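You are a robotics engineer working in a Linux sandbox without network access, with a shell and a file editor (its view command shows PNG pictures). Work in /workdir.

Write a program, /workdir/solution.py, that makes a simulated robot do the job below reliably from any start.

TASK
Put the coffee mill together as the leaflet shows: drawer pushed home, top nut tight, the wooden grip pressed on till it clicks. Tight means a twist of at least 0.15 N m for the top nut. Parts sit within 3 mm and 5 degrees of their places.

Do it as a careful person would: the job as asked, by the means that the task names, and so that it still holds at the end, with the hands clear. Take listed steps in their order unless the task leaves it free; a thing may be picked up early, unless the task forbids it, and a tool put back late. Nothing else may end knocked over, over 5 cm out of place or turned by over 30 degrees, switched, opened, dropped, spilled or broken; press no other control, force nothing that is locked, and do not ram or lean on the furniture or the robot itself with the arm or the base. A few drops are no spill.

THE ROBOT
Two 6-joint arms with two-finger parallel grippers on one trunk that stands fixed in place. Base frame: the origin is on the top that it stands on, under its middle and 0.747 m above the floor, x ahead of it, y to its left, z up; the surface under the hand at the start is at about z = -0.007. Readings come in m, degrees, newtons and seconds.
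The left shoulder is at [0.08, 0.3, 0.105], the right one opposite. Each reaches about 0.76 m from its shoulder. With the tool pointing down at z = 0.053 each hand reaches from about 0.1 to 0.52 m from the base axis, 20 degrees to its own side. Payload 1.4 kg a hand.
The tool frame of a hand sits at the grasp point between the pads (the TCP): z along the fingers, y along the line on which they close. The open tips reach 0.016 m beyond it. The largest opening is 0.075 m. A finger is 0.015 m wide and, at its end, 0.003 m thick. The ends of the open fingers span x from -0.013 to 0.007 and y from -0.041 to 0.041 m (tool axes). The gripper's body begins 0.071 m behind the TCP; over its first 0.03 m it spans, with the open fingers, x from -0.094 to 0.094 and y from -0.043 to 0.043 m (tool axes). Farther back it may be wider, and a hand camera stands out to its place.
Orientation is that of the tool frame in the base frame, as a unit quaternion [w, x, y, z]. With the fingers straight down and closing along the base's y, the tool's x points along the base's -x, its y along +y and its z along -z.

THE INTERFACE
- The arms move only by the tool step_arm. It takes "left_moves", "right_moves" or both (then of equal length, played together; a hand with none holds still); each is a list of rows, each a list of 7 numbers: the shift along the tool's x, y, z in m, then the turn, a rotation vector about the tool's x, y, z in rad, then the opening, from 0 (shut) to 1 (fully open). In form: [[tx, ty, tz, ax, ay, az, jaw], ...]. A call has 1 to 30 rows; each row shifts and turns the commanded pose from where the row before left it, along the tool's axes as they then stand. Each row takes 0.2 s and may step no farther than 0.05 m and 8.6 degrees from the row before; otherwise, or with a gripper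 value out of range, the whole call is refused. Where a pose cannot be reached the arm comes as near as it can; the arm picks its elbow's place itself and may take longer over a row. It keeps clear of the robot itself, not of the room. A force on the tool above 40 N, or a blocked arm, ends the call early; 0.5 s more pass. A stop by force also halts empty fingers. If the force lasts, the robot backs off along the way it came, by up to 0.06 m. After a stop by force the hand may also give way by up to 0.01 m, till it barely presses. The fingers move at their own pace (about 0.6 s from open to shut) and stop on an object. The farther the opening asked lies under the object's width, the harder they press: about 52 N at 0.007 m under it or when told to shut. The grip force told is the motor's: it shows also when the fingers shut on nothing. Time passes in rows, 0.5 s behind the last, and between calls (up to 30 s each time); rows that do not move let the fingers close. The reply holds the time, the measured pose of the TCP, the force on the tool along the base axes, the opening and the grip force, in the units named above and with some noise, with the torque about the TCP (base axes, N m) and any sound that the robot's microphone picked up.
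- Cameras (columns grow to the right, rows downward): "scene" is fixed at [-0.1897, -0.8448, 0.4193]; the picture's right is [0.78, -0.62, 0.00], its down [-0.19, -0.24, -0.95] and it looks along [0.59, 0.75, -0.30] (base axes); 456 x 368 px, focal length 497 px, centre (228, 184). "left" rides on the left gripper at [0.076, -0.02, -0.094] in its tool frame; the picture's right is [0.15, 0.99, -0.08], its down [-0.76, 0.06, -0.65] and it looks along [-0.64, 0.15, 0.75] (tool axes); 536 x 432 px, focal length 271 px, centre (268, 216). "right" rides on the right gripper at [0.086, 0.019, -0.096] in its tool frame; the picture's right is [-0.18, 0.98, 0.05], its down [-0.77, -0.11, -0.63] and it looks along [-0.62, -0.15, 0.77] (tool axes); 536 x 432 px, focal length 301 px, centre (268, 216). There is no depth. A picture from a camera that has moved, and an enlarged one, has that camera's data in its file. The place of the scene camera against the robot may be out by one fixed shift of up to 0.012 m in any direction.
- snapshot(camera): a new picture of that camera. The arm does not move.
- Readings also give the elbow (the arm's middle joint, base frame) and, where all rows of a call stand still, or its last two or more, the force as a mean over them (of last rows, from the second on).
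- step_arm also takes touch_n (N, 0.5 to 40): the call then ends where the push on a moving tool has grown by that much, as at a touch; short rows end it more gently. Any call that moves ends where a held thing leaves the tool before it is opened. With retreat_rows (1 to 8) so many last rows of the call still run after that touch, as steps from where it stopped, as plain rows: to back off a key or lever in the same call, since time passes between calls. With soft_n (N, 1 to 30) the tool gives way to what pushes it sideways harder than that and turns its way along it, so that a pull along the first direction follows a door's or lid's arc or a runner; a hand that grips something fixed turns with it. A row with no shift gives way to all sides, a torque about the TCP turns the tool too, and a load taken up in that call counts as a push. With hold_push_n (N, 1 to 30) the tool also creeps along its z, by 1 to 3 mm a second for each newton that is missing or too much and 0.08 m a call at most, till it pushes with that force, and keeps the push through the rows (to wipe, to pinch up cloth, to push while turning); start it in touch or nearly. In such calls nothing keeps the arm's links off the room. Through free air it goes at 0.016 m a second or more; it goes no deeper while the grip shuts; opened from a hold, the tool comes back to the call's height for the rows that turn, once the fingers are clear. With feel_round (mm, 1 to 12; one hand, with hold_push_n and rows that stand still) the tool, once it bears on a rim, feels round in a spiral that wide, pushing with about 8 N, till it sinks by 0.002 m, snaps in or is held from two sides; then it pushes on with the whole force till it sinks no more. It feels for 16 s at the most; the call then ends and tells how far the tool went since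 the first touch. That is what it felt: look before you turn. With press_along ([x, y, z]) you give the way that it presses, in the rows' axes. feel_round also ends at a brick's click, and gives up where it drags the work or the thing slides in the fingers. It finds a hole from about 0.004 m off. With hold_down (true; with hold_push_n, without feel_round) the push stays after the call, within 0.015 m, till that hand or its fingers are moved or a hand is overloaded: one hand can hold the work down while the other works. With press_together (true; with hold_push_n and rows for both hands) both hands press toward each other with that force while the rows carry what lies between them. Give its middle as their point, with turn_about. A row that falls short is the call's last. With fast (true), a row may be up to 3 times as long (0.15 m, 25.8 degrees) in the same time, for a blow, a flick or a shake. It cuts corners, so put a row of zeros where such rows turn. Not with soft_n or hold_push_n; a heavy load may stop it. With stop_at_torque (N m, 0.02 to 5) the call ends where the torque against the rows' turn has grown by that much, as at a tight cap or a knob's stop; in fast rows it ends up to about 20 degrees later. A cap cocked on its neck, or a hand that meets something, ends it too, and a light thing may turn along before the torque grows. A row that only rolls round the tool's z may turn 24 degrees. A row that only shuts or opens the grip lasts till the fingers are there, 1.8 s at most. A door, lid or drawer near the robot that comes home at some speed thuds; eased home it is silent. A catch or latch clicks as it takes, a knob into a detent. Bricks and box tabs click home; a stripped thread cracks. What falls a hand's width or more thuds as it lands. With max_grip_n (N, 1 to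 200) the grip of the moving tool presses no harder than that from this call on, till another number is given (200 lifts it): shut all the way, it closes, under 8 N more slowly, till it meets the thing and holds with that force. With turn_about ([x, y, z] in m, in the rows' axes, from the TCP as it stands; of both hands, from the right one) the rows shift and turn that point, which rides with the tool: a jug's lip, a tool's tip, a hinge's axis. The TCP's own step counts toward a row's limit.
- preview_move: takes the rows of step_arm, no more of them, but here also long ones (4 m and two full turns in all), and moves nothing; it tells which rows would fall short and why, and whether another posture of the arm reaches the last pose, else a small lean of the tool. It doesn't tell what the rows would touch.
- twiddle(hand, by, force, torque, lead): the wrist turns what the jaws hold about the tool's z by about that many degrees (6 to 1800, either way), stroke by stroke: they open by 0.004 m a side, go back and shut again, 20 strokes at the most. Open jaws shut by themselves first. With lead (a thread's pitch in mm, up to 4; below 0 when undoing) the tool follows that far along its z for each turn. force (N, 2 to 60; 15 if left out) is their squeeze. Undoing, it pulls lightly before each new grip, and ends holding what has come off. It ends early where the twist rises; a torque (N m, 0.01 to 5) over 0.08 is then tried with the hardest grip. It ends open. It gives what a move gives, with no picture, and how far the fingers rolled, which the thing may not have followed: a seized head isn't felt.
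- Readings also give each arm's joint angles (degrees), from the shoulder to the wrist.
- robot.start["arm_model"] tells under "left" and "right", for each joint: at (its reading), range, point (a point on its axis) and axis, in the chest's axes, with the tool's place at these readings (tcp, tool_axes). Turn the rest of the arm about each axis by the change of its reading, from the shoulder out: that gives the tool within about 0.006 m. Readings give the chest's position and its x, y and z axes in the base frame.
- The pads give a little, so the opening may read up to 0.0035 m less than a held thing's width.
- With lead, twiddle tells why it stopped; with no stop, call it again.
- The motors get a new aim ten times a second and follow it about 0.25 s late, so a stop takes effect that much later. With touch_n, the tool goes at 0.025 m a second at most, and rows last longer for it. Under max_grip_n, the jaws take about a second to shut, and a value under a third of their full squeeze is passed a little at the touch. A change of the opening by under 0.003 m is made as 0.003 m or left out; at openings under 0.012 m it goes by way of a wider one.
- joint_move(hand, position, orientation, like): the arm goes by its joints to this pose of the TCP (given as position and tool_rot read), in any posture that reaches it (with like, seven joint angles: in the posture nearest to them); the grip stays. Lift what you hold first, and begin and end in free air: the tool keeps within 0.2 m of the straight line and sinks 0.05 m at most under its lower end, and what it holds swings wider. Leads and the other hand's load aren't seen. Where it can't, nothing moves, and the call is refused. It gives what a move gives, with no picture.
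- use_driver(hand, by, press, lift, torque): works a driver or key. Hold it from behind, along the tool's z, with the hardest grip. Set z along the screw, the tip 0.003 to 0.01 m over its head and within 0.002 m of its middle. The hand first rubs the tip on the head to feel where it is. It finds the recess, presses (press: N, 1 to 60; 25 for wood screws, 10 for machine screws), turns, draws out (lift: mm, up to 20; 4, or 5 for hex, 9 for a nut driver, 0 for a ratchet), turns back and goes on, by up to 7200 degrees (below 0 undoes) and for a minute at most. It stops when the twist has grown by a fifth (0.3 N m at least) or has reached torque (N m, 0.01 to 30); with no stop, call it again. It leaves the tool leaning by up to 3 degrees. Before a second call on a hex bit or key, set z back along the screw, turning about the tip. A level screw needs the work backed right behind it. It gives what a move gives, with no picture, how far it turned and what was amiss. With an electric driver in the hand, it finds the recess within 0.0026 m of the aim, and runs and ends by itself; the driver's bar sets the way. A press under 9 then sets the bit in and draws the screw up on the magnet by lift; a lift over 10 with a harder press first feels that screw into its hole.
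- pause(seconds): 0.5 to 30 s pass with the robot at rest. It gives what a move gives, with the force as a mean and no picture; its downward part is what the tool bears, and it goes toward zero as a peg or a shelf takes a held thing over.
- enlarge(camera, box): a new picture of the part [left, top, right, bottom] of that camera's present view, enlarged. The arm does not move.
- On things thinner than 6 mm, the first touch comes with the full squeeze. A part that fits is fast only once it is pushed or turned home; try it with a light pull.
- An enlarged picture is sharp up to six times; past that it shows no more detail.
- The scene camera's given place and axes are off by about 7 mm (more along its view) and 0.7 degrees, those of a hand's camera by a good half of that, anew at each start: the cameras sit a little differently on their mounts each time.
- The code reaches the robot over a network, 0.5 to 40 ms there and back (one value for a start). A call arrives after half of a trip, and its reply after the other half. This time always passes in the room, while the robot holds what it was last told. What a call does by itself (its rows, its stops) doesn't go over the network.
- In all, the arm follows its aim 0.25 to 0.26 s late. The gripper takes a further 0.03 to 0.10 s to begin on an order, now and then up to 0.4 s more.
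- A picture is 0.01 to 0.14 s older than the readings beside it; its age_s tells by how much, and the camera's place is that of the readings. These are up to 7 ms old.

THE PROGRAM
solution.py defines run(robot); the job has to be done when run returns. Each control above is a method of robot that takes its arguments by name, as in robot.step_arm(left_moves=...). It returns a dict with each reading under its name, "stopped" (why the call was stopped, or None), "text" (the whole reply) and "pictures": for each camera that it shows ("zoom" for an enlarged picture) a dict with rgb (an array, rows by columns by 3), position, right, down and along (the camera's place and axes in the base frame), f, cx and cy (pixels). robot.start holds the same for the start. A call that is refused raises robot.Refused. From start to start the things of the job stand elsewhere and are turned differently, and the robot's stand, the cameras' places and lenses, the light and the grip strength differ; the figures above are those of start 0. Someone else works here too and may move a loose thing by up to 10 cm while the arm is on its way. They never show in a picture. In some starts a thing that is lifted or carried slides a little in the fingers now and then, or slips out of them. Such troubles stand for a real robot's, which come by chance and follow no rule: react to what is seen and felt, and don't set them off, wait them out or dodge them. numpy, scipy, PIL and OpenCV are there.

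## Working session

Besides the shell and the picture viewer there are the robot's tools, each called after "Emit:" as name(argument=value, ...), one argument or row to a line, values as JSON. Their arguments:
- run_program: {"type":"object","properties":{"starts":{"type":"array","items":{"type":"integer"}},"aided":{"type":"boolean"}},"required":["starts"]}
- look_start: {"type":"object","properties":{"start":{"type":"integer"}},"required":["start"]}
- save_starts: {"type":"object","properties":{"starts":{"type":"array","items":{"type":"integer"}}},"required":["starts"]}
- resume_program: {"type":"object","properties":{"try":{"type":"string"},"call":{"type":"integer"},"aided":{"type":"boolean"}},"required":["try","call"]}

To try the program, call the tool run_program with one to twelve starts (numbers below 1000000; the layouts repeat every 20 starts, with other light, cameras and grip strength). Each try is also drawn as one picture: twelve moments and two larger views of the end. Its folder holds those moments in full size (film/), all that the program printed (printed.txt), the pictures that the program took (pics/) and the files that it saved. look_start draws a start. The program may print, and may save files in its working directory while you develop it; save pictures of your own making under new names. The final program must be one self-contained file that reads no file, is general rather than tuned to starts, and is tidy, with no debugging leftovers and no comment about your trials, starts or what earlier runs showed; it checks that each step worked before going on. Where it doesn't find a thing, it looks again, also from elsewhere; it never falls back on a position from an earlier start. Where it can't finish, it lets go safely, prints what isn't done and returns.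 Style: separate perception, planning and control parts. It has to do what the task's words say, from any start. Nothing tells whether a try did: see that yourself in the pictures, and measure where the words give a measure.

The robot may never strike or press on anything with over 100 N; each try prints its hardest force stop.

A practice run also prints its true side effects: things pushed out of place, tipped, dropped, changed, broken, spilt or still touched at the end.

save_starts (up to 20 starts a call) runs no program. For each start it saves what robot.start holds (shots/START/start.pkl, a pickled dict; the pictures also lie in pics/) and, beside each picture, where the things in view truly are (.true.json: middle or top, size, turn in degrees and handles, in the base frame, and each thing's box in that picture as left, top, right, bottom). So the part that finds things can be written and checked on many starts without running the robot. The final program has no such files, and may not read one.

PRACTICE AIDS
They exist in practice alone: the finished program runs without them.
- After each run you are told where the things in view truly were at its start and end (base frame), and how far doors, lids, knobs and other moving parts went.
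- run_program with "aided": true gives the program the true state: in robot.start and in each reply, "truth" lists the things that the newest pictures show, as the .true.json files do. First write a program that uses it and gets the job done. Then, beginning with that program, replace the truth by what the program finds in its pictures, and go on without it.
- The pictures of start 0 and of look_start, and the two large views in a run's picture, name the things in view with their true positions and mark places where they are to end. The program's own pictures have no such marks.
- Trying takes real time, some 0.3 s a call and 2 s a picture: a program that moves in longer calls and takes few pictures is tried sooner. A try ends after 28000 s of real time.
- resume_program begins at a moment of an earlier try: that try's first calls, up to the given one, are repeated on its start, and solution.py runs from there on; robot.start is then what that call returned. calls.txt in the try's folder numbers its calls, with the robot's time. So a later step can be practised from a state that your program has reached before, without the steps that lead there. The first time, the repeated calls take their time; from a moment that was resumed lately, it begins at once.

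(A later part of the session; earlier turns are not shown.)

```bash
cd /workdir && cat src/40_scene.py src/42_tracking.py src/34_search.py
```

```text
# ---------------------------------------------------------------------------
# Perception: the scene
# ---------------------------------------------------------------------------

@dataclass
class Looks:
    """How a part shows in the pictures."""
    support: float  # the share of its edges that the pictures have to confirm
    period: int = 1  # the turn (degrees) after which its outline is much the same
    twins: int = 1  # how many turns are easily taken for each other
    tint: tuple = None


LOOKS = {  # in the order in which they are looked for
    "mill": Looks(0.38, 90, 4),
    "hopper": Looks(0.33),
    "lid": Looks(0.48),
    "drawer": Looks(0.42, 360, 2),
    "crank": Looks(0.42, 360, 2, (-1.35, -0.04, -0.12)),
    "collar": Looks(0.42, tint=(-0.35, 0.15, 0.7)),
    "holder": Looks(0.55, 90, tint=(-0.3, 0.13, 0.16)),
    "grip": Looks(0.55, 360, 2, (-0.4, 0.26, 0.36)),
    "nut": Looks(0.45, tint=(-0.25, 0.17, 0.72)),
    "ring": Looks(0.34, 180, tint=(-1.05, 0, 0)),
    "shaft": Looks(0.4, 360)}
RESTS = {name: [0] for name in LOOKS} | {  # how far (degrees) each part may lie tipped, the likeliest first
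    "grip": [77, 0], "shaft": [95], "nut": [0, 90, 180], "collar": [0, 90], "ring": [0, 90, 180], "hopper": [0, 80]}
LEANS = {name: [18, 36, 58] for name in LOOKS} | {  # and how far when it has fallen against something
    "drawer": [17, -17, 34, -34], "crank": [15, -15, 30, -30], "shaft": [79, 111, 62, 128], "grip": [100]}
TINT_SPREAD = np.array([0.35, 0.08, 0.16])
SHAFT_IN_HOLDER = 6.3 * MM


def settled(body):
    """The body's pose, raised or lowered till it rests on the table."""
    edges = body.shape.edges
    return lifted(body.pose, -(apply(body.pose, edges[:, :3] * body.scale)[:, 2] - edges[:, 13] * body.scale).min())


def lying(body):
    return abs(body.pose[2, 2]) < 0.8


def yaw_on(mill, pose):
    return heading((inverse(mill.pose) @ pose)[..., :3, 0])


def doorway(x, y, z):
    return (np.abs(x) < 31) & (y < -43) & (z > 14) & (z < 50)


class Scene:
    """Where the parts are, in a frame whose z = 0 is the table."""

    def __init__(self):
        self.parts = {}
        self.room = None
        self.stack = []  # the mill and the parts that are on it
        self.lost = set()  # the names of the parts that aren't where they were last seen
        self.fallen = set()  # and of those that may not rest flat on the table

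    def name_of(self, body):
        return next(name for name, part in self.parts.items() if part is body)

    def group(self, name):
        """A part, and those that go wherever it goes."""
        if name == "mill" and self.stack:
            return self.stack
        if name in ("holder", "shaft") and "shaft" in self.parts:
            holder, shaft = self.parts["holder"], self.parts["shaft"]
            if holder.distance(shaft.point([(0, 0, 5)]))[0] < -8 * MM:
                return [holder, shaft] if name == "holder" else [shaft, holder]
        return [self.parts[name]] if name in self.parts else []

    def put(self, name, found):
        """Takes note of where a part has been found."""
        motion = found.pose @ inverse(self.parts.setdefault(name, found).pose)
        for body in self.group(name)[:1 if name == "shaft" else None]:
            body.pose = motion @ body.pose
        self.lost.discard(name)
        if name == "mill" and not self.stack:
            self.stack.append(found)
        if name == "holder" and "shaft" not in self.parts:
            self.put("shaft", Body(SHAPES["shaft"], lifted(found.pose, SHAFT_IN_HOLDER), found.scale))

    def lose(self, name):
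        self.lost.add(self.name_of(self.group(name)[-1]) if name == "shaft" else name)
        self.fallen |= self.lost - {"mill", "holder"}
        if self.parts[name] in self.stack[1:]:
            self.stack.remove(self.parts[name])
        return Trouble(f"the {name} isn't where it was")

    def search_lost(self, volume):
        """Looks for the lost parts on the table; returns the names of those that it finds."""
        names = []
        for name in LOOKS:
            if name in self.lost and (found := self.search(name, volume)):
                self.put(name, found)
                names.append(name)
        return names

    def search(self, name, volume):
        """The best match for a part that lies on the table, or None."""
        looks = LOOKS[name]
        best, best_score = None, looks.support
        leans = itertools.product(LEANS[name] * (name in self.fallen), (0, 1) if name in ("drawer", "crank") else (0,))
        for tip, axis in [*itertools.product(RESTS[name], (0,)), *leans]:
            if best_score > looks.support + 0.2 * (name in self.parts or name == "grip"):
                break
            model = Body(SHAPES[name], turn(axis, tip * DEG), self.parts["mill"].scale if "mill" in self.parts else 1.0)
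            model.pose = settled(model)
            step = 3 * MM / norm(model.corners()[0] - model.middle())
            for pose in volume.candidates(model, np.arange(0, (360 if tip % 180 else looks.period) * DEG, step)):
                for body, score in self.matches(name, model.at(pose), volume.views):
                    score -= 0.03 * (tip != RESTS[name][0])
                    if score > best_score:
                        best, best_score = body, score
        dbg("search", name, best_score, None if best is None else np.r_[best.middle() / MM, lean(best.pose) / DEG])  #DBG
        return best

    def matches(self, name, guess, views):
        """Fits a part from a guess at its pose, in each of the turns that look alike; yields it with its score."""
        looks, group, middle = LOOKS[name], self.group(name), guess.middle()
        others = [body for other, body in self.parts.items() if body not in group and other not in self.lost]
        views = nearest_views(views, middle, 20 if name == "mill" else 9)
        fallen = name in self.fallen
        if len(views) < 2 or any(other.distance(guess.skin()).min() < -(1.5 + 5 * fallen) * MM
                                 or norm(other.middle() - middle) < 12 * MM for other in others):
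            return
        odd = norm((tint(guess, views) - looks.tint) / TINT_SPREAD) if looks.tint else 0
        twins = 2 if lying(guess) else looks.twins
        for yaw in np.arange(twins if odd < 7 else 0) * 2 * np.pi / twins:
            body = guess.at(about(middle, turn(2, yaw)) @ guess.pose)
            bodies = [body] + [rider.at(body.pose @ inverse(group[0].pose) @ rider.pose) for rider in group[1:]]
            freedom = Freedom(bodies, spread(3, 2, 4 * fallen, 5 * (lying(guess) or looks.period > 1)), middle)
            try:
                fit = Fit(bodies, views, [freedom], others, 0.015 * ("mill" not in self.parts)).run()
            except Trouble:
                continue
            score = fit.support(body if name == "holder" else None) - 0.06 * max(odd - 2, 0)
            if name == "mill" and len(bodies) > 1:
                score -= 0.1 * abs(wrap(yaw_on(group[0], body.pose)))
            elif name == "mill":
                confirmed, visible = fit.tally(where=doorway)
                score += 0.3 * (confirmed - 0.35 * visible) / (visible + 40)
            dbg("candidate", name, middle / MM, lean(body.pose) / DEG, fit.support(), score, level=3)  #DBG
            yield body, score

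    def level(self, views, calibrations):
        """Fits the table's plane and the parts' common scale, and makes that plane z = 0."""
        bodies = [body for name, body in self.parts.items() if name != "shaft"]
        height = np.median([(body.pose - settled(body))[2, 3] for body in bodies])
        table = Body(None, shift([0.3, 0, height]))
        for body in bodies:
            body.pose = lifted(settled(body), height)
        freedoms = [Freedom([table, *bodies], spread(0, 2, 0.4, 0))] + [Freedom([b], spread(1.5, 0, 0, 1.5)) for b in bodies]
        for _ in range(2):
            Fit(bodies, views, freedoms, scale_spread=0.015).run(search=False)
        change = shift([0.3, 0, 0]) @ inverse(table.pose)
        for thing in (*bodies, *views):
            thing.pose = change @ thing.pose
        if "shaft" in self.parts:
            holder, shaft = self.parts["holder"], self.parts["shaft"]
            shaft.pose, shaft.scale = lifted(holder.pose, SHAFT_IN_HOLDER), holder.scale
        for calibration in calibrations:
            calibration.told_base = change @ calibration.told_base
        dbg("level", to_twist(table.pose)[2:] / [MM, DEG, DEG, DEG], "scale %.4f" % bodies[0].scale)  #DBG
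        return change
# ---------------------------------------------------------------------------
# Perception: close looks
#
# The first view is that of the working hand. Its camera stays fixed in a fit,
# so that all poses come out as that arm sees them.
# ---------------------------------------------------------------------------

SPINDLE = ("shaft", "collar", "crank", "nut", "grip")  # the parts that turn together


def lugs(x, y, z):
    return (np.abs(x) > 21) & (np.abs(y) < 4)


def flats(x, y, z):
    return (z > 118.6) & (z < 129.8)


def yaw_spread(name, degrees):
    return 0 if name in ROUND else degrees


def refit_standing(scene, name, views, margin=0.0):
    """Refines the pose of a part on the table, with all that goes with it; tells whether it is there."""
    body, group = scene.parts[name], scene.group(name)
    doubt = spread(2.5, 0.6, 0, 4 if lying(body) else yaw_spread(name, 3))
    freedoms = [Freedom(group, doubt + spread(0, 1, 3, 0) * (name in scene.fallen), body.middle())]
    bodies, scan = [body], {}
    if name == "shaft" and len(group) > 1:
        bodies = group
        freedoms.append(Freedom([body], spread(0.5, 0.5, 1.2, 0)))
    if name == "ring":
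        scan = {"yaws": np.arange(-90, 90, 15) * DEG, "where": lugs}
    freedoms += camera_freedoms(views[1:])
    return best_fit(bodies, views, freedoms, scene.parts.values(), LOOKS[name].support + margin, **scan) is not None


def stack_freedoms(scene, stack, pivot):
    """How the mill may be off with all that is on it, and how its shaft may lean and turn."""
    freedoms = [Freedom(stack, spread(1.5, 1, 0, 0.7), pivot)]
    spindle = [scene.parts[name] for name in SPINDLE if scene.parts[name] in stack]
    if spindle:
        held_upright = scene.parts["hopper"] in stack
        freedoms.append(Freedom(spindle, spread(0.3, 0.2, 0.3 if held_upright else 1.5, 2.5 * held_upright)))
    return freedoms


def refit_held(scene, name, pad, views, over_mill):
    """Refines how a part sits in the hand and, over the mill, where that is; tells whether all of it shows."""
    held, under = scene.parts[name], scene.stack if over_mill else []
    freedoms = [Freedom([held], spread(1.2, 1.2, 2, yaw_spread(name, 2)), pad)]
    if over_mill:
        freedoms += stack_freedoms(scene, under, pad)
    fit = best_fit([held, *under], views, freedoms + camera_freedoms(views[1:]), (), LOOKS[name].support - 0.05)
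    return fit is not None and fit.support() > 0.3


def refit_mounted(scene, name, views, yaws=(), where=None, margin=-0.08):
    """Refines the pose of a part on the mill against the parts under it; tells whether it is there."""
    body = scene.parts[name]
    under = [other for other in scene.stack if other is not body]
    freedoms = [Freedom([body], spread(1, 1.5, 2, yaw_spread(name, 4))), *stack_freedoms(scene, [*under, body], None),
                *camera_freedoms(views[1:])]
    return best_fit([body, *under], views, freedoms, (), LOOKS[name].support + margin, yaws, where) is not None


def refit_flats(scene, views):
    """Finds how the shaft is turned; tells whether it is there."""
    shaft = scene.parts["shaft"]
    return refit_mounted(scene, "shaft", views) and best_fit(
        [shaft], views, [Freedom([shaft], spread(0.15, 0.15, 0, 3))], scene.stack, 0.3, np.arange(0, 60, 6) * DEG, flats)


def refit_fallen(scene, name, views):
    """Fits a part that may have dropped into its seat, or nearly; tells whether it is there."""
    if len(scene.group(name)) > 1:
        return refit_standing(scene, name, views, 0.05)
    scan = {"ring": (np.arange(-90, 90, 15) * DEG, lugs), "crank": (ALL_ROUND, None)}.get(name, ((), None))
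    return refit_mounted(scene, name, views, *scan, margin=0.05)
# ---------------------------------------------------------------------------
# Perception: searching the table
#
# All pictures are projected onto level planes. An edge that truly lies in such
# a plane falls on the same place from everywhere, so it stands out in their mean.
# ---------------------------------------------------------------------------

CELL, LAYER = 2.5 * MM, 4 * MM
WORK_AREA = np.array([[-0.1, -0.75], [0.75, 0.75]])


def ground_cells(area, cell):
    return np.stack(np.meshgrid(*(np.arange(low, high, cell) for low, high in area.T), 0, indexing="ij"), -1)[:, :, 0]


def edges_from_above(view, reach=1.5, size=401):
    """A picture's edges as a camera that looks straight down would see them.

    Per pixel: the edge's merit times the cosine and the sine of twice its angle, and a weight that is in both.
    """
    if "from above" not in view.cache:
        slopes = np.linspace(-reach, reach, size)
        rays = np.stack(np.meshgrid(slopes, slopes, -1, indexing="ij"), -1)[:, :, 0]
        pixels, _ = view.project(view.pose[:3, 3] + rays)
        xx, xy, yy = sample(gradients(view), pixels).transpose(2, 0, 1)
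        u, v = (np.gradient(pixels, axis=0) + 1j * np.gradient(pixels, axis=1)).transpose(2, 0, 1)
        strength = np.maximum(np.sqrt(np.hypot(xx - yy, 2 * xy)) - 1.5, 0)
        weight = (sample(view.open_area(), pixels) == 255) / (rays ** 2).sum(-1)
        edge = np.exp(1j * np.angle(xx * u * u + 2 * xy * u * v + yy * v * v)) * strength / (strength + 3) * weight
        view.cache["from above"] = np.dstack([edge.real, edge.imag, weight]).astype(np.float32)
    return view.cache["from above"], (size - 1) / (2 * reach)


class EdgeVolume:
    """The level edges over an area of the table, layer by layer."""

    def __init__(self, views, area):
        self.views, self.cells, self.layers = views, ground_cells(area, CELL), {}

    def layer(self, index):
        if index not in self.layers:
            total = 0
            for view in self.views:
                edges, focal = edges_from_above(view)
                height = max(view.pose[2, 3] - index * LAYER, 0.02)
                corner = (self.cells[0, 0] - view.pose[:3, 3])[1::-1] * focal / height + len(edges) // 2
                warp = np.c_[np.eye(2) * CELL * focal / height, corner]
                total += cv2.warpAffine(edges, warp, self.cells.shape[1::-1], flags=cv2.INTER_LINEAR | cv2.WARP_INVERSE_MAP)
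            self.layers[index] = cv2.GaussianBlur(total[..., :2] / (total[..., 2:] + 0.3), (0, 0), 0.6)
        return self.layers[index]

    def candidates(self, body, yaws, count=14):
        """The likeliest poses for a body that rests on the face on which it rests now."""
        middle = body.middle() * [1, 1, 0]
        points, tangents = level_edges(body)
        border = int(norm((points - middle)[:, :2], axis=1).max() / CELL) + 2
        heights, which = np.unique(np.round(points[:, 2] / LAYER).astype(int), return_inverse=True)
        volume = np.pad([self.layer(k).view(np.complex64)[..., 0] for k in heights], [(0, 0)] + [(border, border)] * 2)
        width = volume.shape[2]
        inner = np.arange(volume[0].size).reshape(-1, width)[border:-border, border:-border].ravel()
        best, best_yaw = np.zeros(len(inner)), np.zeros(len(inner))
        for yaw in yaws:
            steps = np.round(apply(turn(2, yaw), points - middle)[:, :2] / CELL).astype(int)
            offsets = which * volume[0].size + steps @ [width, 1]
            factors = np.exp(-2j * (heading(tangents) + yaw + np.pi / 2)).astype(np.complex64)
            live, score = inner, np.zeros(len(inner), np.float32)
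            for summed, (offset, factor) in enumerate(zip(offsets, factors), 1):
                score += (volume.take(live + offset) * factor).real
                if summed in (12, 40):
                    live, score = live[score > 0.07 * summed], score[score > 0.07 * summed]
            at = np.searchsorted(inner, live)
            best_yaw[at[score > best[at]]] = yaw
            best[at] = np.maximum(best[at], score)
        poses, cells, least = [], self.cells.reshape(-1, 3), 0.55 * best.max()
        while len(poses) < count and best.max() > least:
            k = best.argmax()
            poses.append(shift(cells[k]) @ turn(2, best_yaw[k]) @ shift(-middle) @ body.pose)
            best[norm(cells - cells[k], axis=1) < border * CELL] = 0
        return poses


def level_edges(body, count=160):
    """Points and tangents on a body's level edges, drawn by how well they show from above."""
    edges = moved_edges(body.pose, body.shape.edges * np.r_[[body.scale] * 3, [1] * 11])
    edges = edges[np.abs(edges[:, 5]) < 0.35]
    points = edges[:, :3] + (edges[:, 13:] + 0.3 * MM) * unit(edges[:, 6:9] + edges[:, 9:12])
    weights = np.zeros(len(edges))
    for sight in apply(turn(2, np.arange(8) * np.pi / 4 + 0.1), [0.3, 0, 0.7]):
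        first, second = edges[:, 6:9] @ sight > 0, edges[:, 9:12] @ sight > 0
        shows = (first != second) + 0.4 * (first & second & (edges[:, 12] > 0) & (edges[:, 13] == 0))
        weights += shows * ~body.hides(points, body.pose[:3, 3] + sight)
    pick = np.searchsorted(np.cumsum(weights) / weights.sum(), (np.arange(count) + 0.5) / count)
    pick = np.random.default_rng(0).permutation(pick)
    return points[pick], edges[pick, 3:6]


def nearest_views(views, point, count=10):
    showing = [view for view in views if sample(view.open_area(), view.project([[point]])[0])[0, 0] == 255]
    return sorted(showing, key=lambda view: norm(view.pose[:3, 3] - point))[:count]


def tint(body, views):
    """A body's brightness, redness and yellowness against the table around it, as log ratios."""
    middle = body.middle()
    inner = middle + 0.6 * (body.skin() - middle)
    around = middle * [1, 1, 0] + apply(turn(2, ALL_ROUND), [norm(body.corners()[0] - middle) + 15 * MM, 0, 0])
    colours = [[np.median(sample(view.rgb, view.project(points[None])[0])[0], axis=0) + 5.0
                for points in (inner, around)] for view in views]
    red, green, blue = np.median([np.log(own / table) for own, table in colours], axis=0)
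    return np.array([green, red - green, green - blue])
```

```bash
cd /workdir && cat src/00_head.py src/10_geometry.py src/21_shapes.py src/22_gripper.py src/36_room.py
```

```text
"""Assembles the coffee mill with two soft arms and their hand cameras."""

import contextlib
import copy
import itertools
import re
from dataclasses import dataclass, field, replace

import cv2
import numpy as np
from numpy.linalg import norm
from scipy import ndimage, sparse
from scipy.sparse.csgraph import connected_components, dijkstra
from scipy.spatial import ConvexHull
from scipy.spatial.distance import cdist
from scipy.spatial.transform import Rotation


class Trouble(Exception):
    """A step can't be done, or didn't work."""
# ---------------------------------------------------------------------------
# Geometry and kinematics
# ---------------------------------------------------------------------------

DEG = np.pi / 180
MM = 1e-3
UP = np.array([0.0, 0.0, 1.0])
ALL_ROUND = np.arange(0, 360, 15) * DEG
SIDES = {"left": 1.0, "right": -1.0}


def turn(axis, angle):
    """Homogeneous rotation(s) about the x (0), y (1) or z (2) axis."""
    angle = np.asarray(angle, float)
    out = np.zeros(angle.shape + (4, 4))
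    i, j = (axis + 1) % 3, (axis + 2) % 3
    out[..., axis, axis] = out[..., 3, 3] = 1
    out[..., i, i] = out[..., j, j] = np.cos(angle)
    out[..., j, i] = np.sin(angle)
    out[..., i, j] = -out[..., j, i]
    return out


def shift(offset):
    """Homogeneous translation(s)."""
    offset = np.asarray(offset, float)
    out = np.broadcast_to(np.eye(4), offset.shape[:-1] + (4, 4)).copy()
    out[..., :3, 3] = offset
    return out


def lifted(pose, height):
    return shift(np.multiply.outer(height, UP)) @ pose


def about(point, motion):
    """The same motion, but with its turn taken about a point."""
    return shift(point) @ motion @ shift(-point)


def inverse(pose):
    out = np.zeros_like(pose)
    out[..., :3, :3] = np.swapaxes(pose[..., :3, :3], -1, -2)
    out[..., :3, 3:] = -out[..., :3, :3] @ pose[..., :3, 3:]
    out[..., 3, 3] = 1
    return out


def apply(pose, points):
    """Points (n, 3) or one point, carried by one pose or a stack of poses."""
    points = np.asarray(points, float)
    if points.ndim == 1:
        return pose[..., :3, :3] @ points + pose[..., :3, 3]
    return points @ np.swapaxes(pose[..., :3, :3], -1, -2) + pose[..., None, :3, 3]


def from_twist(twist):
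    """Pose from a shift and a rotation vector."""
    out = shift(twist[:3])
    out[:3, :3] = cv2.Rodrigues(np.array(twist[3:6], float))[0]
    return out


def to_twist(pose):
    return np.r_[pose[:3, 3], Rotation.from_matrix(pose[:3, :3]).as_rotvec()]


def pose_error(pose, goal, point):
    """The shift of a point that rides on a pose, and the turn, that bring the pose to a goal."""
    motion = goal @ inverse(pose)
    return np.r_[apply(motion, point) - point, to_twist(motion)[3:]]


def unit(vector):
    return vector / np.maximum(norm(vector, axis=-1, keepdims=True), 1e-12)


def wrap(angle, period=2 * np.pi):
    return (angle + period / 2) % period - period / 2


def heading(vector):
    return np.arctan2(vector[..., 1], vector[..., 0])


def lean(pose):
    """Angle between a pose's z axis and the vertical."""
    return np.arccos(np.clip(pose[..., 2, 2], -1, 1))


def aligned(pose, axis):
    """The pose turned the shortest way, about its origin, till its z axis is `axis`."""
    cross = np.cross(pose[:3, 2], axis)
    angle = np.arctan2(norm(cross), pose[:3, 2] @ axis)
    out = pose.copy()
    out[:3, :3] = cv2.Rodrigues(unit(cross) * angle)[0] @ pose[:3, :3]
    return out


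def between(start, end, count):
    """Poses along the straight way from start (left out) to end."""
    twist = to_twist(inverse(start) @ end)
    return np.array([start @ from_twist(twist * k / count) for k in range(1, count + 1)])


UPPER_ARM, FOREARM, FOREARM_BEND = 0.264, np.hypot(0.245, 0.06), np.arctan2(0.06, 0.245)
SHOULDER_OFFSET, WRIST_LINK = 0.02, 0.074
WRIST_TO_TCP = np.array([0.044, 0.0, 0.1663])
JOINT_MIN = np.array([-148, -88, 2, -88, -88, -118]) * DEG
JOINT_MAX = np.array([148, 118, 175, 88, 88, 118]) * DEG
ARM_BASES = {side: shift([0.06, 0.3 * sign, 0.105]) for side, sign in SIDES.items()}


def arm_points(q):
    """Shoulder, elbow, forearm end and wrist centre in the arm's own frame, for joint angles (..., 6)."""
    pitch = np.stack([q[..., 1] * 0 + np.pi / 2, q[..., 1], q[..., 1] + q[..., 2] - FOREARM_BEND,
                      q[..., 1:4].sum(-1)], -1)
    lengths = np.array([SHOULDER_OFFSET, UPPER_ARM, FOREARM, WRIST_LINK])
    out, up = np.cumsum(lengths * np.sin(pitch), -1), np.cumsum(lengths * np.cos(pitch), -1)
    return np.stack([out * np.cos(q[..., :1]), out * np.sin(q[..., :1]), up], -1)


def tool_pose(q):
    """Forward kinematics; both arms use the same joint senses here."""
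    return (shift(arm_points(q)[..., 3, :]) @ turn(2, q[..., 0]) @ turn(1, q[..., 1:4].sum(-1))
            @ turn(0, q[..., 4]) @ turn(2, q[..., 5]) @ shift(WRIST_TO_TCP))


def joints_for(pose):
    """Inverse kinematics, elbow up; NaN where the pose is out of reach."""
    wrist = apply(pose, -WRIST_TO_TCP)
    yaw = heading(wrist)
    local = turn(2, -yaw) @ pose
    pitch = np.arctan2(local[..., 0, 2], local[..., 2, 2]) % (2 * np.pi)
    out = np.hypot(wrist[..., 0], wrist[..., 1]) - SHOULDER_OFFSET - WRIST_LINK * np.sin(pitch)
    up = wrist[..., 2] - WRIST_LINK * np.cos(pitch)
    cosine = (out ** 2 + up ** 2 - UPPER_ARM ** 2 - FOREARM ** 2) / (2 * UPPER_ARM * FOREARM)
    bend = np.arccos(np.where(np.abs(cosine) < 0.985, cosine, np.nan))
    shoulder = np.arctan2(out, up) - np.arctan2(FOREARM * np.sin(bend), UPPER_ARM + FOREARM * cosine)
    elbow = bend + FOREARM_BEND
    return np.stack([yaw, shoulder, elbow, pitch - shoulder - elbow,
                     -np.arcsin(np.clip(local[..., 1, 2], -1, 1)),
                     np.arctan2(local[..., 1, 0], local[..., 1, 1])], -1)


def jacobian(q, point):
    """Velocity of a point that rides on the tool, and the tool's spin, per joint."""
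    shoulder, elbow, forearm, wrist = arm_points(q)
    frame = turn(2, q[0]) @ turn(1, q[1:4].sum())
    axes = np.array([UP, frame[:3, 1], frame[:3, 1], frame[:3, 1], frame[:3, 0],
                     (frame @ turn(0, q[4]))[:3, 2]])
    origins = np.array([np.zeros(3), shoulder, elbow, forearm, wrist, wrist])
    return np.vstack([np.cross(axes, point - origins).T, axes.T])


def gravity_torques(q):
    """Rough torque that the arm's own weight puts on each joint."""
    points = arm_points(q)
    middles = (points[1:] + points[:-1]) / 2
    hand = apply(tool_pose(q), [-0.04, 0, -0.11])
    torques = np.zeros(6)
    for last, (point, mass) in enumerate(zip([*middles, points[3], hand], [1.2, 0.9, 0.45, 0.35, 0.7]), 2):
        torques[:last] -= 9.81 * mass * jacobian(q, point)[2, :last]
    return torques
SHAPES = {
    "mill": Shape(
        Block((-62.7, 62.7), (-54, 62.7), (3.5, 13), 2.5),
        *(Lathe([(0, 0), (7, 0), (7, 3.5), (0, 3.5)], (x, y, 0)) for x in (-47, 47) for y in (-42, 47)),
        Block((-60.8, 60.8), (-60.8, 60.8), (79, 90), 2.5, bore=31),
        Block((-53, -29.5), (-53, 53), (13, 79)),
        Block((29.5, 53), (-53, 53), (13, 79)),
        Block((-29.5, 29.5), (-53, -44), (49, 79)),
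        Block((-29.5, 29.5), (44, 53), (13, 79)),
        Lathe([(16, 79), (32, 79), (32, 90), (29.3, 90), (29.3, 101), (27.4, 103), (22.1, 103), (21, 101.9),
               (21, 90), (16, 90)], slot=4.5),
        Block((-29.5, 29.5), (-8, 8), (58, 68), bore=5.5),
        Lathe([(3.9, 58), (7, 58), (7, 68), (3.9, 68)])),
    "drawer": Shape(
        Block((-28.5, 28.5), (0, 7.3), (0, 34.7)),
        *(prism([(23.8 * side, 7.3), (28.3 * side, 7.3), (28.3 * side, 91), (26.3 * side, 96.8),
                 (23.8 * side, 96.8)], (0, 32.8)) for side in (1, -1)),
        Block((-23.8, 23.8), (92.1, 96.8), (0, 31)),
        Block((-23.8, 23.8), (7.3, 92.1), (0, 3.8)),
        Lathe([(0, 0), (3.2, 0), (3.2, 5), (7.4, 9.6), (7.4, 14.4), (4.5, 17.4), (0, 17.4)], (0, 0, 18.5), np.pi / 2)),
    "holder": Shape(Block((-28.6, 28.6), (-28.6, 28.6), (0, 24.7), 1.5)),
    "shaft": Shape(
        Lathe([(0, 0), (3, 0), (3, 20.7), (13.2, 20.7), (13.2, 24), (5.6, 47.6), (4.8, 47.6), (4.8, 118.5),
               (0, 118.5)]),
        Convex(hexagon(7.6, (118.5, 127.4)) + hexagon(5.5, (129.9,))),
        Lathe([(0, 129.9), (2.9, 129.9), (2.9, 138.4), (1.9, 140), (0, 140)])),
    "ring": Shape(
        Lathe([(15, 0), (20.6, 0), (20.6, 21), (17.6, 21), (12.9, 2.6)]),
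        Block((20, 27.5), (-2.6, 2.6), (3, 11)),
        Block((-27.5, -20), (-2.6, 2.6), (3, 11))),
    "hopper": Shape(
        Lathe([(30.3, 0), (33.7, 0), (33.7, 22.7), (39.1, 33), (42, 46), (42.9, 61), (40.8, 61), (40, 46), (37.1, 34),
               (30.3, 23)]),
        Lathe([(5.4, 39), (9.9, 39), (9.9, 50), (5.4, 50)])),
    "lid": Shape(Lathe([(5.5, 5.8), (37, 5.8), (37, 0), (39.5, 0), (39.5, 5.8), (43.7, 5.8), (43.7, 8.7), (11.4, 8.7),
                        (11.4, 22), (5.5, 22)])),
    "collar": Shape(Lathe([(5.2, 0), (14, 0), (14, 10.7), (6.3, 10.7), (5.2, 9.6)])),
    "crank": Shape(
        Lathe([(4.2, 0), (10.5, 0), (10.5, 11.2), (4.2, 11.2)]),
        Block((9, 74), (-5.5, 5.5), (0.3, 7.3), 0.8),
        Lathe([(0, 0), (8.3, 0), (8.3, 8.1), (2.9, 8.1), (2.9, 25.7), (1.8, 27.5), (0, 27.5)], (80.2, 0, 0))),
    "nut": Shape(Lathe([(0, 0), (8, 0), (8, 4.6), (11.7, 4.6), (11.7, 15.8), (10.1, 18.1), (0, 18.1)])),
    "grip": Shape(Lathe([(0, 0), (8.5, 0), (8.1, 6), (11.5, 14), (12.9, 19.5), (13, 26), (10.2, 31.5), (5.2, 34.4),
                         (0, 34.4)])),
}
ROUND = ("hopper", "lid", "collar", "nut")  # parts that look the same from every side
FINGER_SECTIONS = [  # tool z, then the ranges of x and of y from the pad outward (mm)
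    (16, (-3, 5.8), (0, 2.7)), (-11, (-28, 7), (0.9, 6)), (-34, (-58, 7), (1.6, 16)), (-54, (-94, 7), (2.2, 23))]
FINGERS = [Shape(*(Convex([(x, sign * y, z) for z, xs, ys in pair for x in xs for y in ys])
                   for pair in itertools.pairwise(FINGER_SECTIONS))) for sign in (1, -1)]
PALM = Shape(Block((-98, 10), (-62, 62), (-86, -54)))
MOTOR = Shape(Lathe([(0, -195), (29, -195), (29, -86), (0, -86)], (-44, 0, 0)))
FULL_GAP = 75 * MM
TIP = 16 * MM  # how far the fingers reach beyond the TCP


def gripper_bodies(tool, gap):
    """The two fingers, the palm and the motor of a gripper."""
    fingers = [Body(shape, tool @ shift([0, sign * gap / 2, 0])) for shape, sign in zip(FINGERS, (1, -1))]
    return fingers + [Body(PALM, tool), Body(MOTOR, tool)]
# ---------------------------------------------------------------------------
# Perception: everything but the mill's parts
# ---------------------------------------------------------------------------

def disc(radius):
    steps = np.arange(-int(radius), int(radius) + 1)
    return np.hypot(*np.meshgrid(steps, steps)) <= radius


def boards(points):
    """Points that fill each flat, upright thing on which many of the given points lie."""
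    points = points[points[:, 2] > 0.05]
    labels = connected_components(cdist(points, points) < 0.06, directed=False)[1]
    filled = [np.zeros((0, 3))]
    for label in np.flatnonzero(np.bincount(labels) >= 25):
        group = points[labels == label]
        for tolerance in (30 * MM, 12 * MM, 6 * MM):
            middle = group.mean(0)
            normal = np.linalg.svd(group - middle, full_matrices=False)[2][2]
            off = np.abs((group - middle) @ normal)
            group = group[off <= max(tolerance, np.median(off))]
        if np.median(off) < 3 * MM and abs(normal[2]) < 0.8:
            level = unit(np.cross(normal, UP))
            axes = np.array([level, np.cross(level, normal)])
            flat = (group - middle) @ axes.T
            area = np.array([flat.min(0) - [0.02, 0.08], flat.max(0) + 0.02])
            filled.append(middle + ground_cells(area, 4 * MM)[..., :2].reshape(-1, 2) @ axes)
    return np.vstack(filled)


class Room:
    """Where the table is bare, and how high things may stand elsewhere."""
    CELL = 5 * MM

    def __init__(self, views, points, parts):
        self.cells = ground_cells(WORK_AREA, self.CELL)
        strengths = []
        for view in views:
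            mask, pixels = view.open_area(), view.project(self.cells)[0]
            for body in parts:
                view.blank(mask, body.skin(), 4)
            steep = norm(self.cells - view.pose[:3, 3], axis=-1) < 2.6 * view.pose[2, 3]
            strength = np.sqrt(sample(gradients(view), pixels)[..., ::2].sum(-1))
            strengths.append(np.where(steep & (sample(mask, pixels) == 255), strength, np.inf))
        rank = (0.35 * np.isfinite(strengths).sum(0, keepdims=True)).astype(int)
        self.busy = np.take_along_axis(np.sort(strengths, axis=0), rank, 0)[0] > 4
        self.table = np.zeros_like(self.busy)
        points = points[np.min([body.distance(points) for body in parts], axis=0) > 20 * MM]
        self.points = np.vstack([points[(cdist(points, points) < 0.04).sum(1) > 3], boards(points)])
        self.admit(parts)

    def admit(self, parts):
        """Takes the ground under some parts for bare table, and works out the maps."""
        for body in parts:
            self.table |= self.footprint(body.skin())
        from_parts = ndimage.distance_transform_edt(~self.table) * self.CELL
        busy = self.busy & (from_parts > 14 * MM)
        solid = ndimage.binary_opening(ndimage.binary_closing(busy, disc(2.5)), disc(2.3))
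        busy &= solid | (from_parts > 35 * MM)  # thin streaks beside a part are its shadow
        labels = ndimage.label(busy, np.ones((3, 3)))[0]
        busy &= np.bincount(labels.ravel())[labels] > 8
        labels = ndimage.label(~(busy | ndimage.binary_closing(busy, disc(2.5))) | self.table)[0]
        bare = np.isin(labels, labels[self.table])
        inside = ndimage.distance_transform_edt(~bare) * self.CELL
        self.heights = np.where(bare, 0, np.clip(1.4 * (inside - 15 * MM), 20 * MM, 0.25))
        rows, columns, _ = self.index(self.points).round().astype(int)
        within = (rows >= 0) & (rows < bare.shape[0]) & (columns >= 0) & (columns < bare.shape[1])
        np.maximum.at(self.heights, (rows[within], columns[within]), self.points[within, 2])
        feet = [base[:3, 3] + [0, 0.1 * SIDES[side], 0] for side, base in ARM_BASES.items()]
        surely_table = self.footprint(np.vstack([self.cells[self.table], feet]))
        self.space = np.minimum(ndimage.distance_transform_edt(self.heights < 8 * MM),
                                16 - ndimage.distance_transform_edt(~surely_table) + ndimage.distance_transform_edt(surely_table)) * self.CELL
        free = np.arange(0, 0.45, self.CELL) >= self.heights[..., None] - 2 * MM
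        self.field = (ndimage.distance_transform_edt(free) * self.CELL).astype(np.float32) - 2 * MM

    def index(self, points):
        return np.moveaxis((points - self.cells[0, 0]) / self.CELL, -1, 0)

    def footprint(self, points):
        hull = cv2.convexHull(self.index(points)[1::-1].T.round().astype(np.int32))
        return cv2.fillConvexPoly(np.zeros(self.busy.shape, np.uint8), hull, 1) > 0

    def distance(self, points):
        return ndimage.map_coordinates(self.field, self.index(points), order=1, mode="nearest")

    def bare(self, spots):
        """How far the table is bare all round each spot."""
        return ndimage.map_coordinates(self.space, self.index(spots)[:2], order=1)
```

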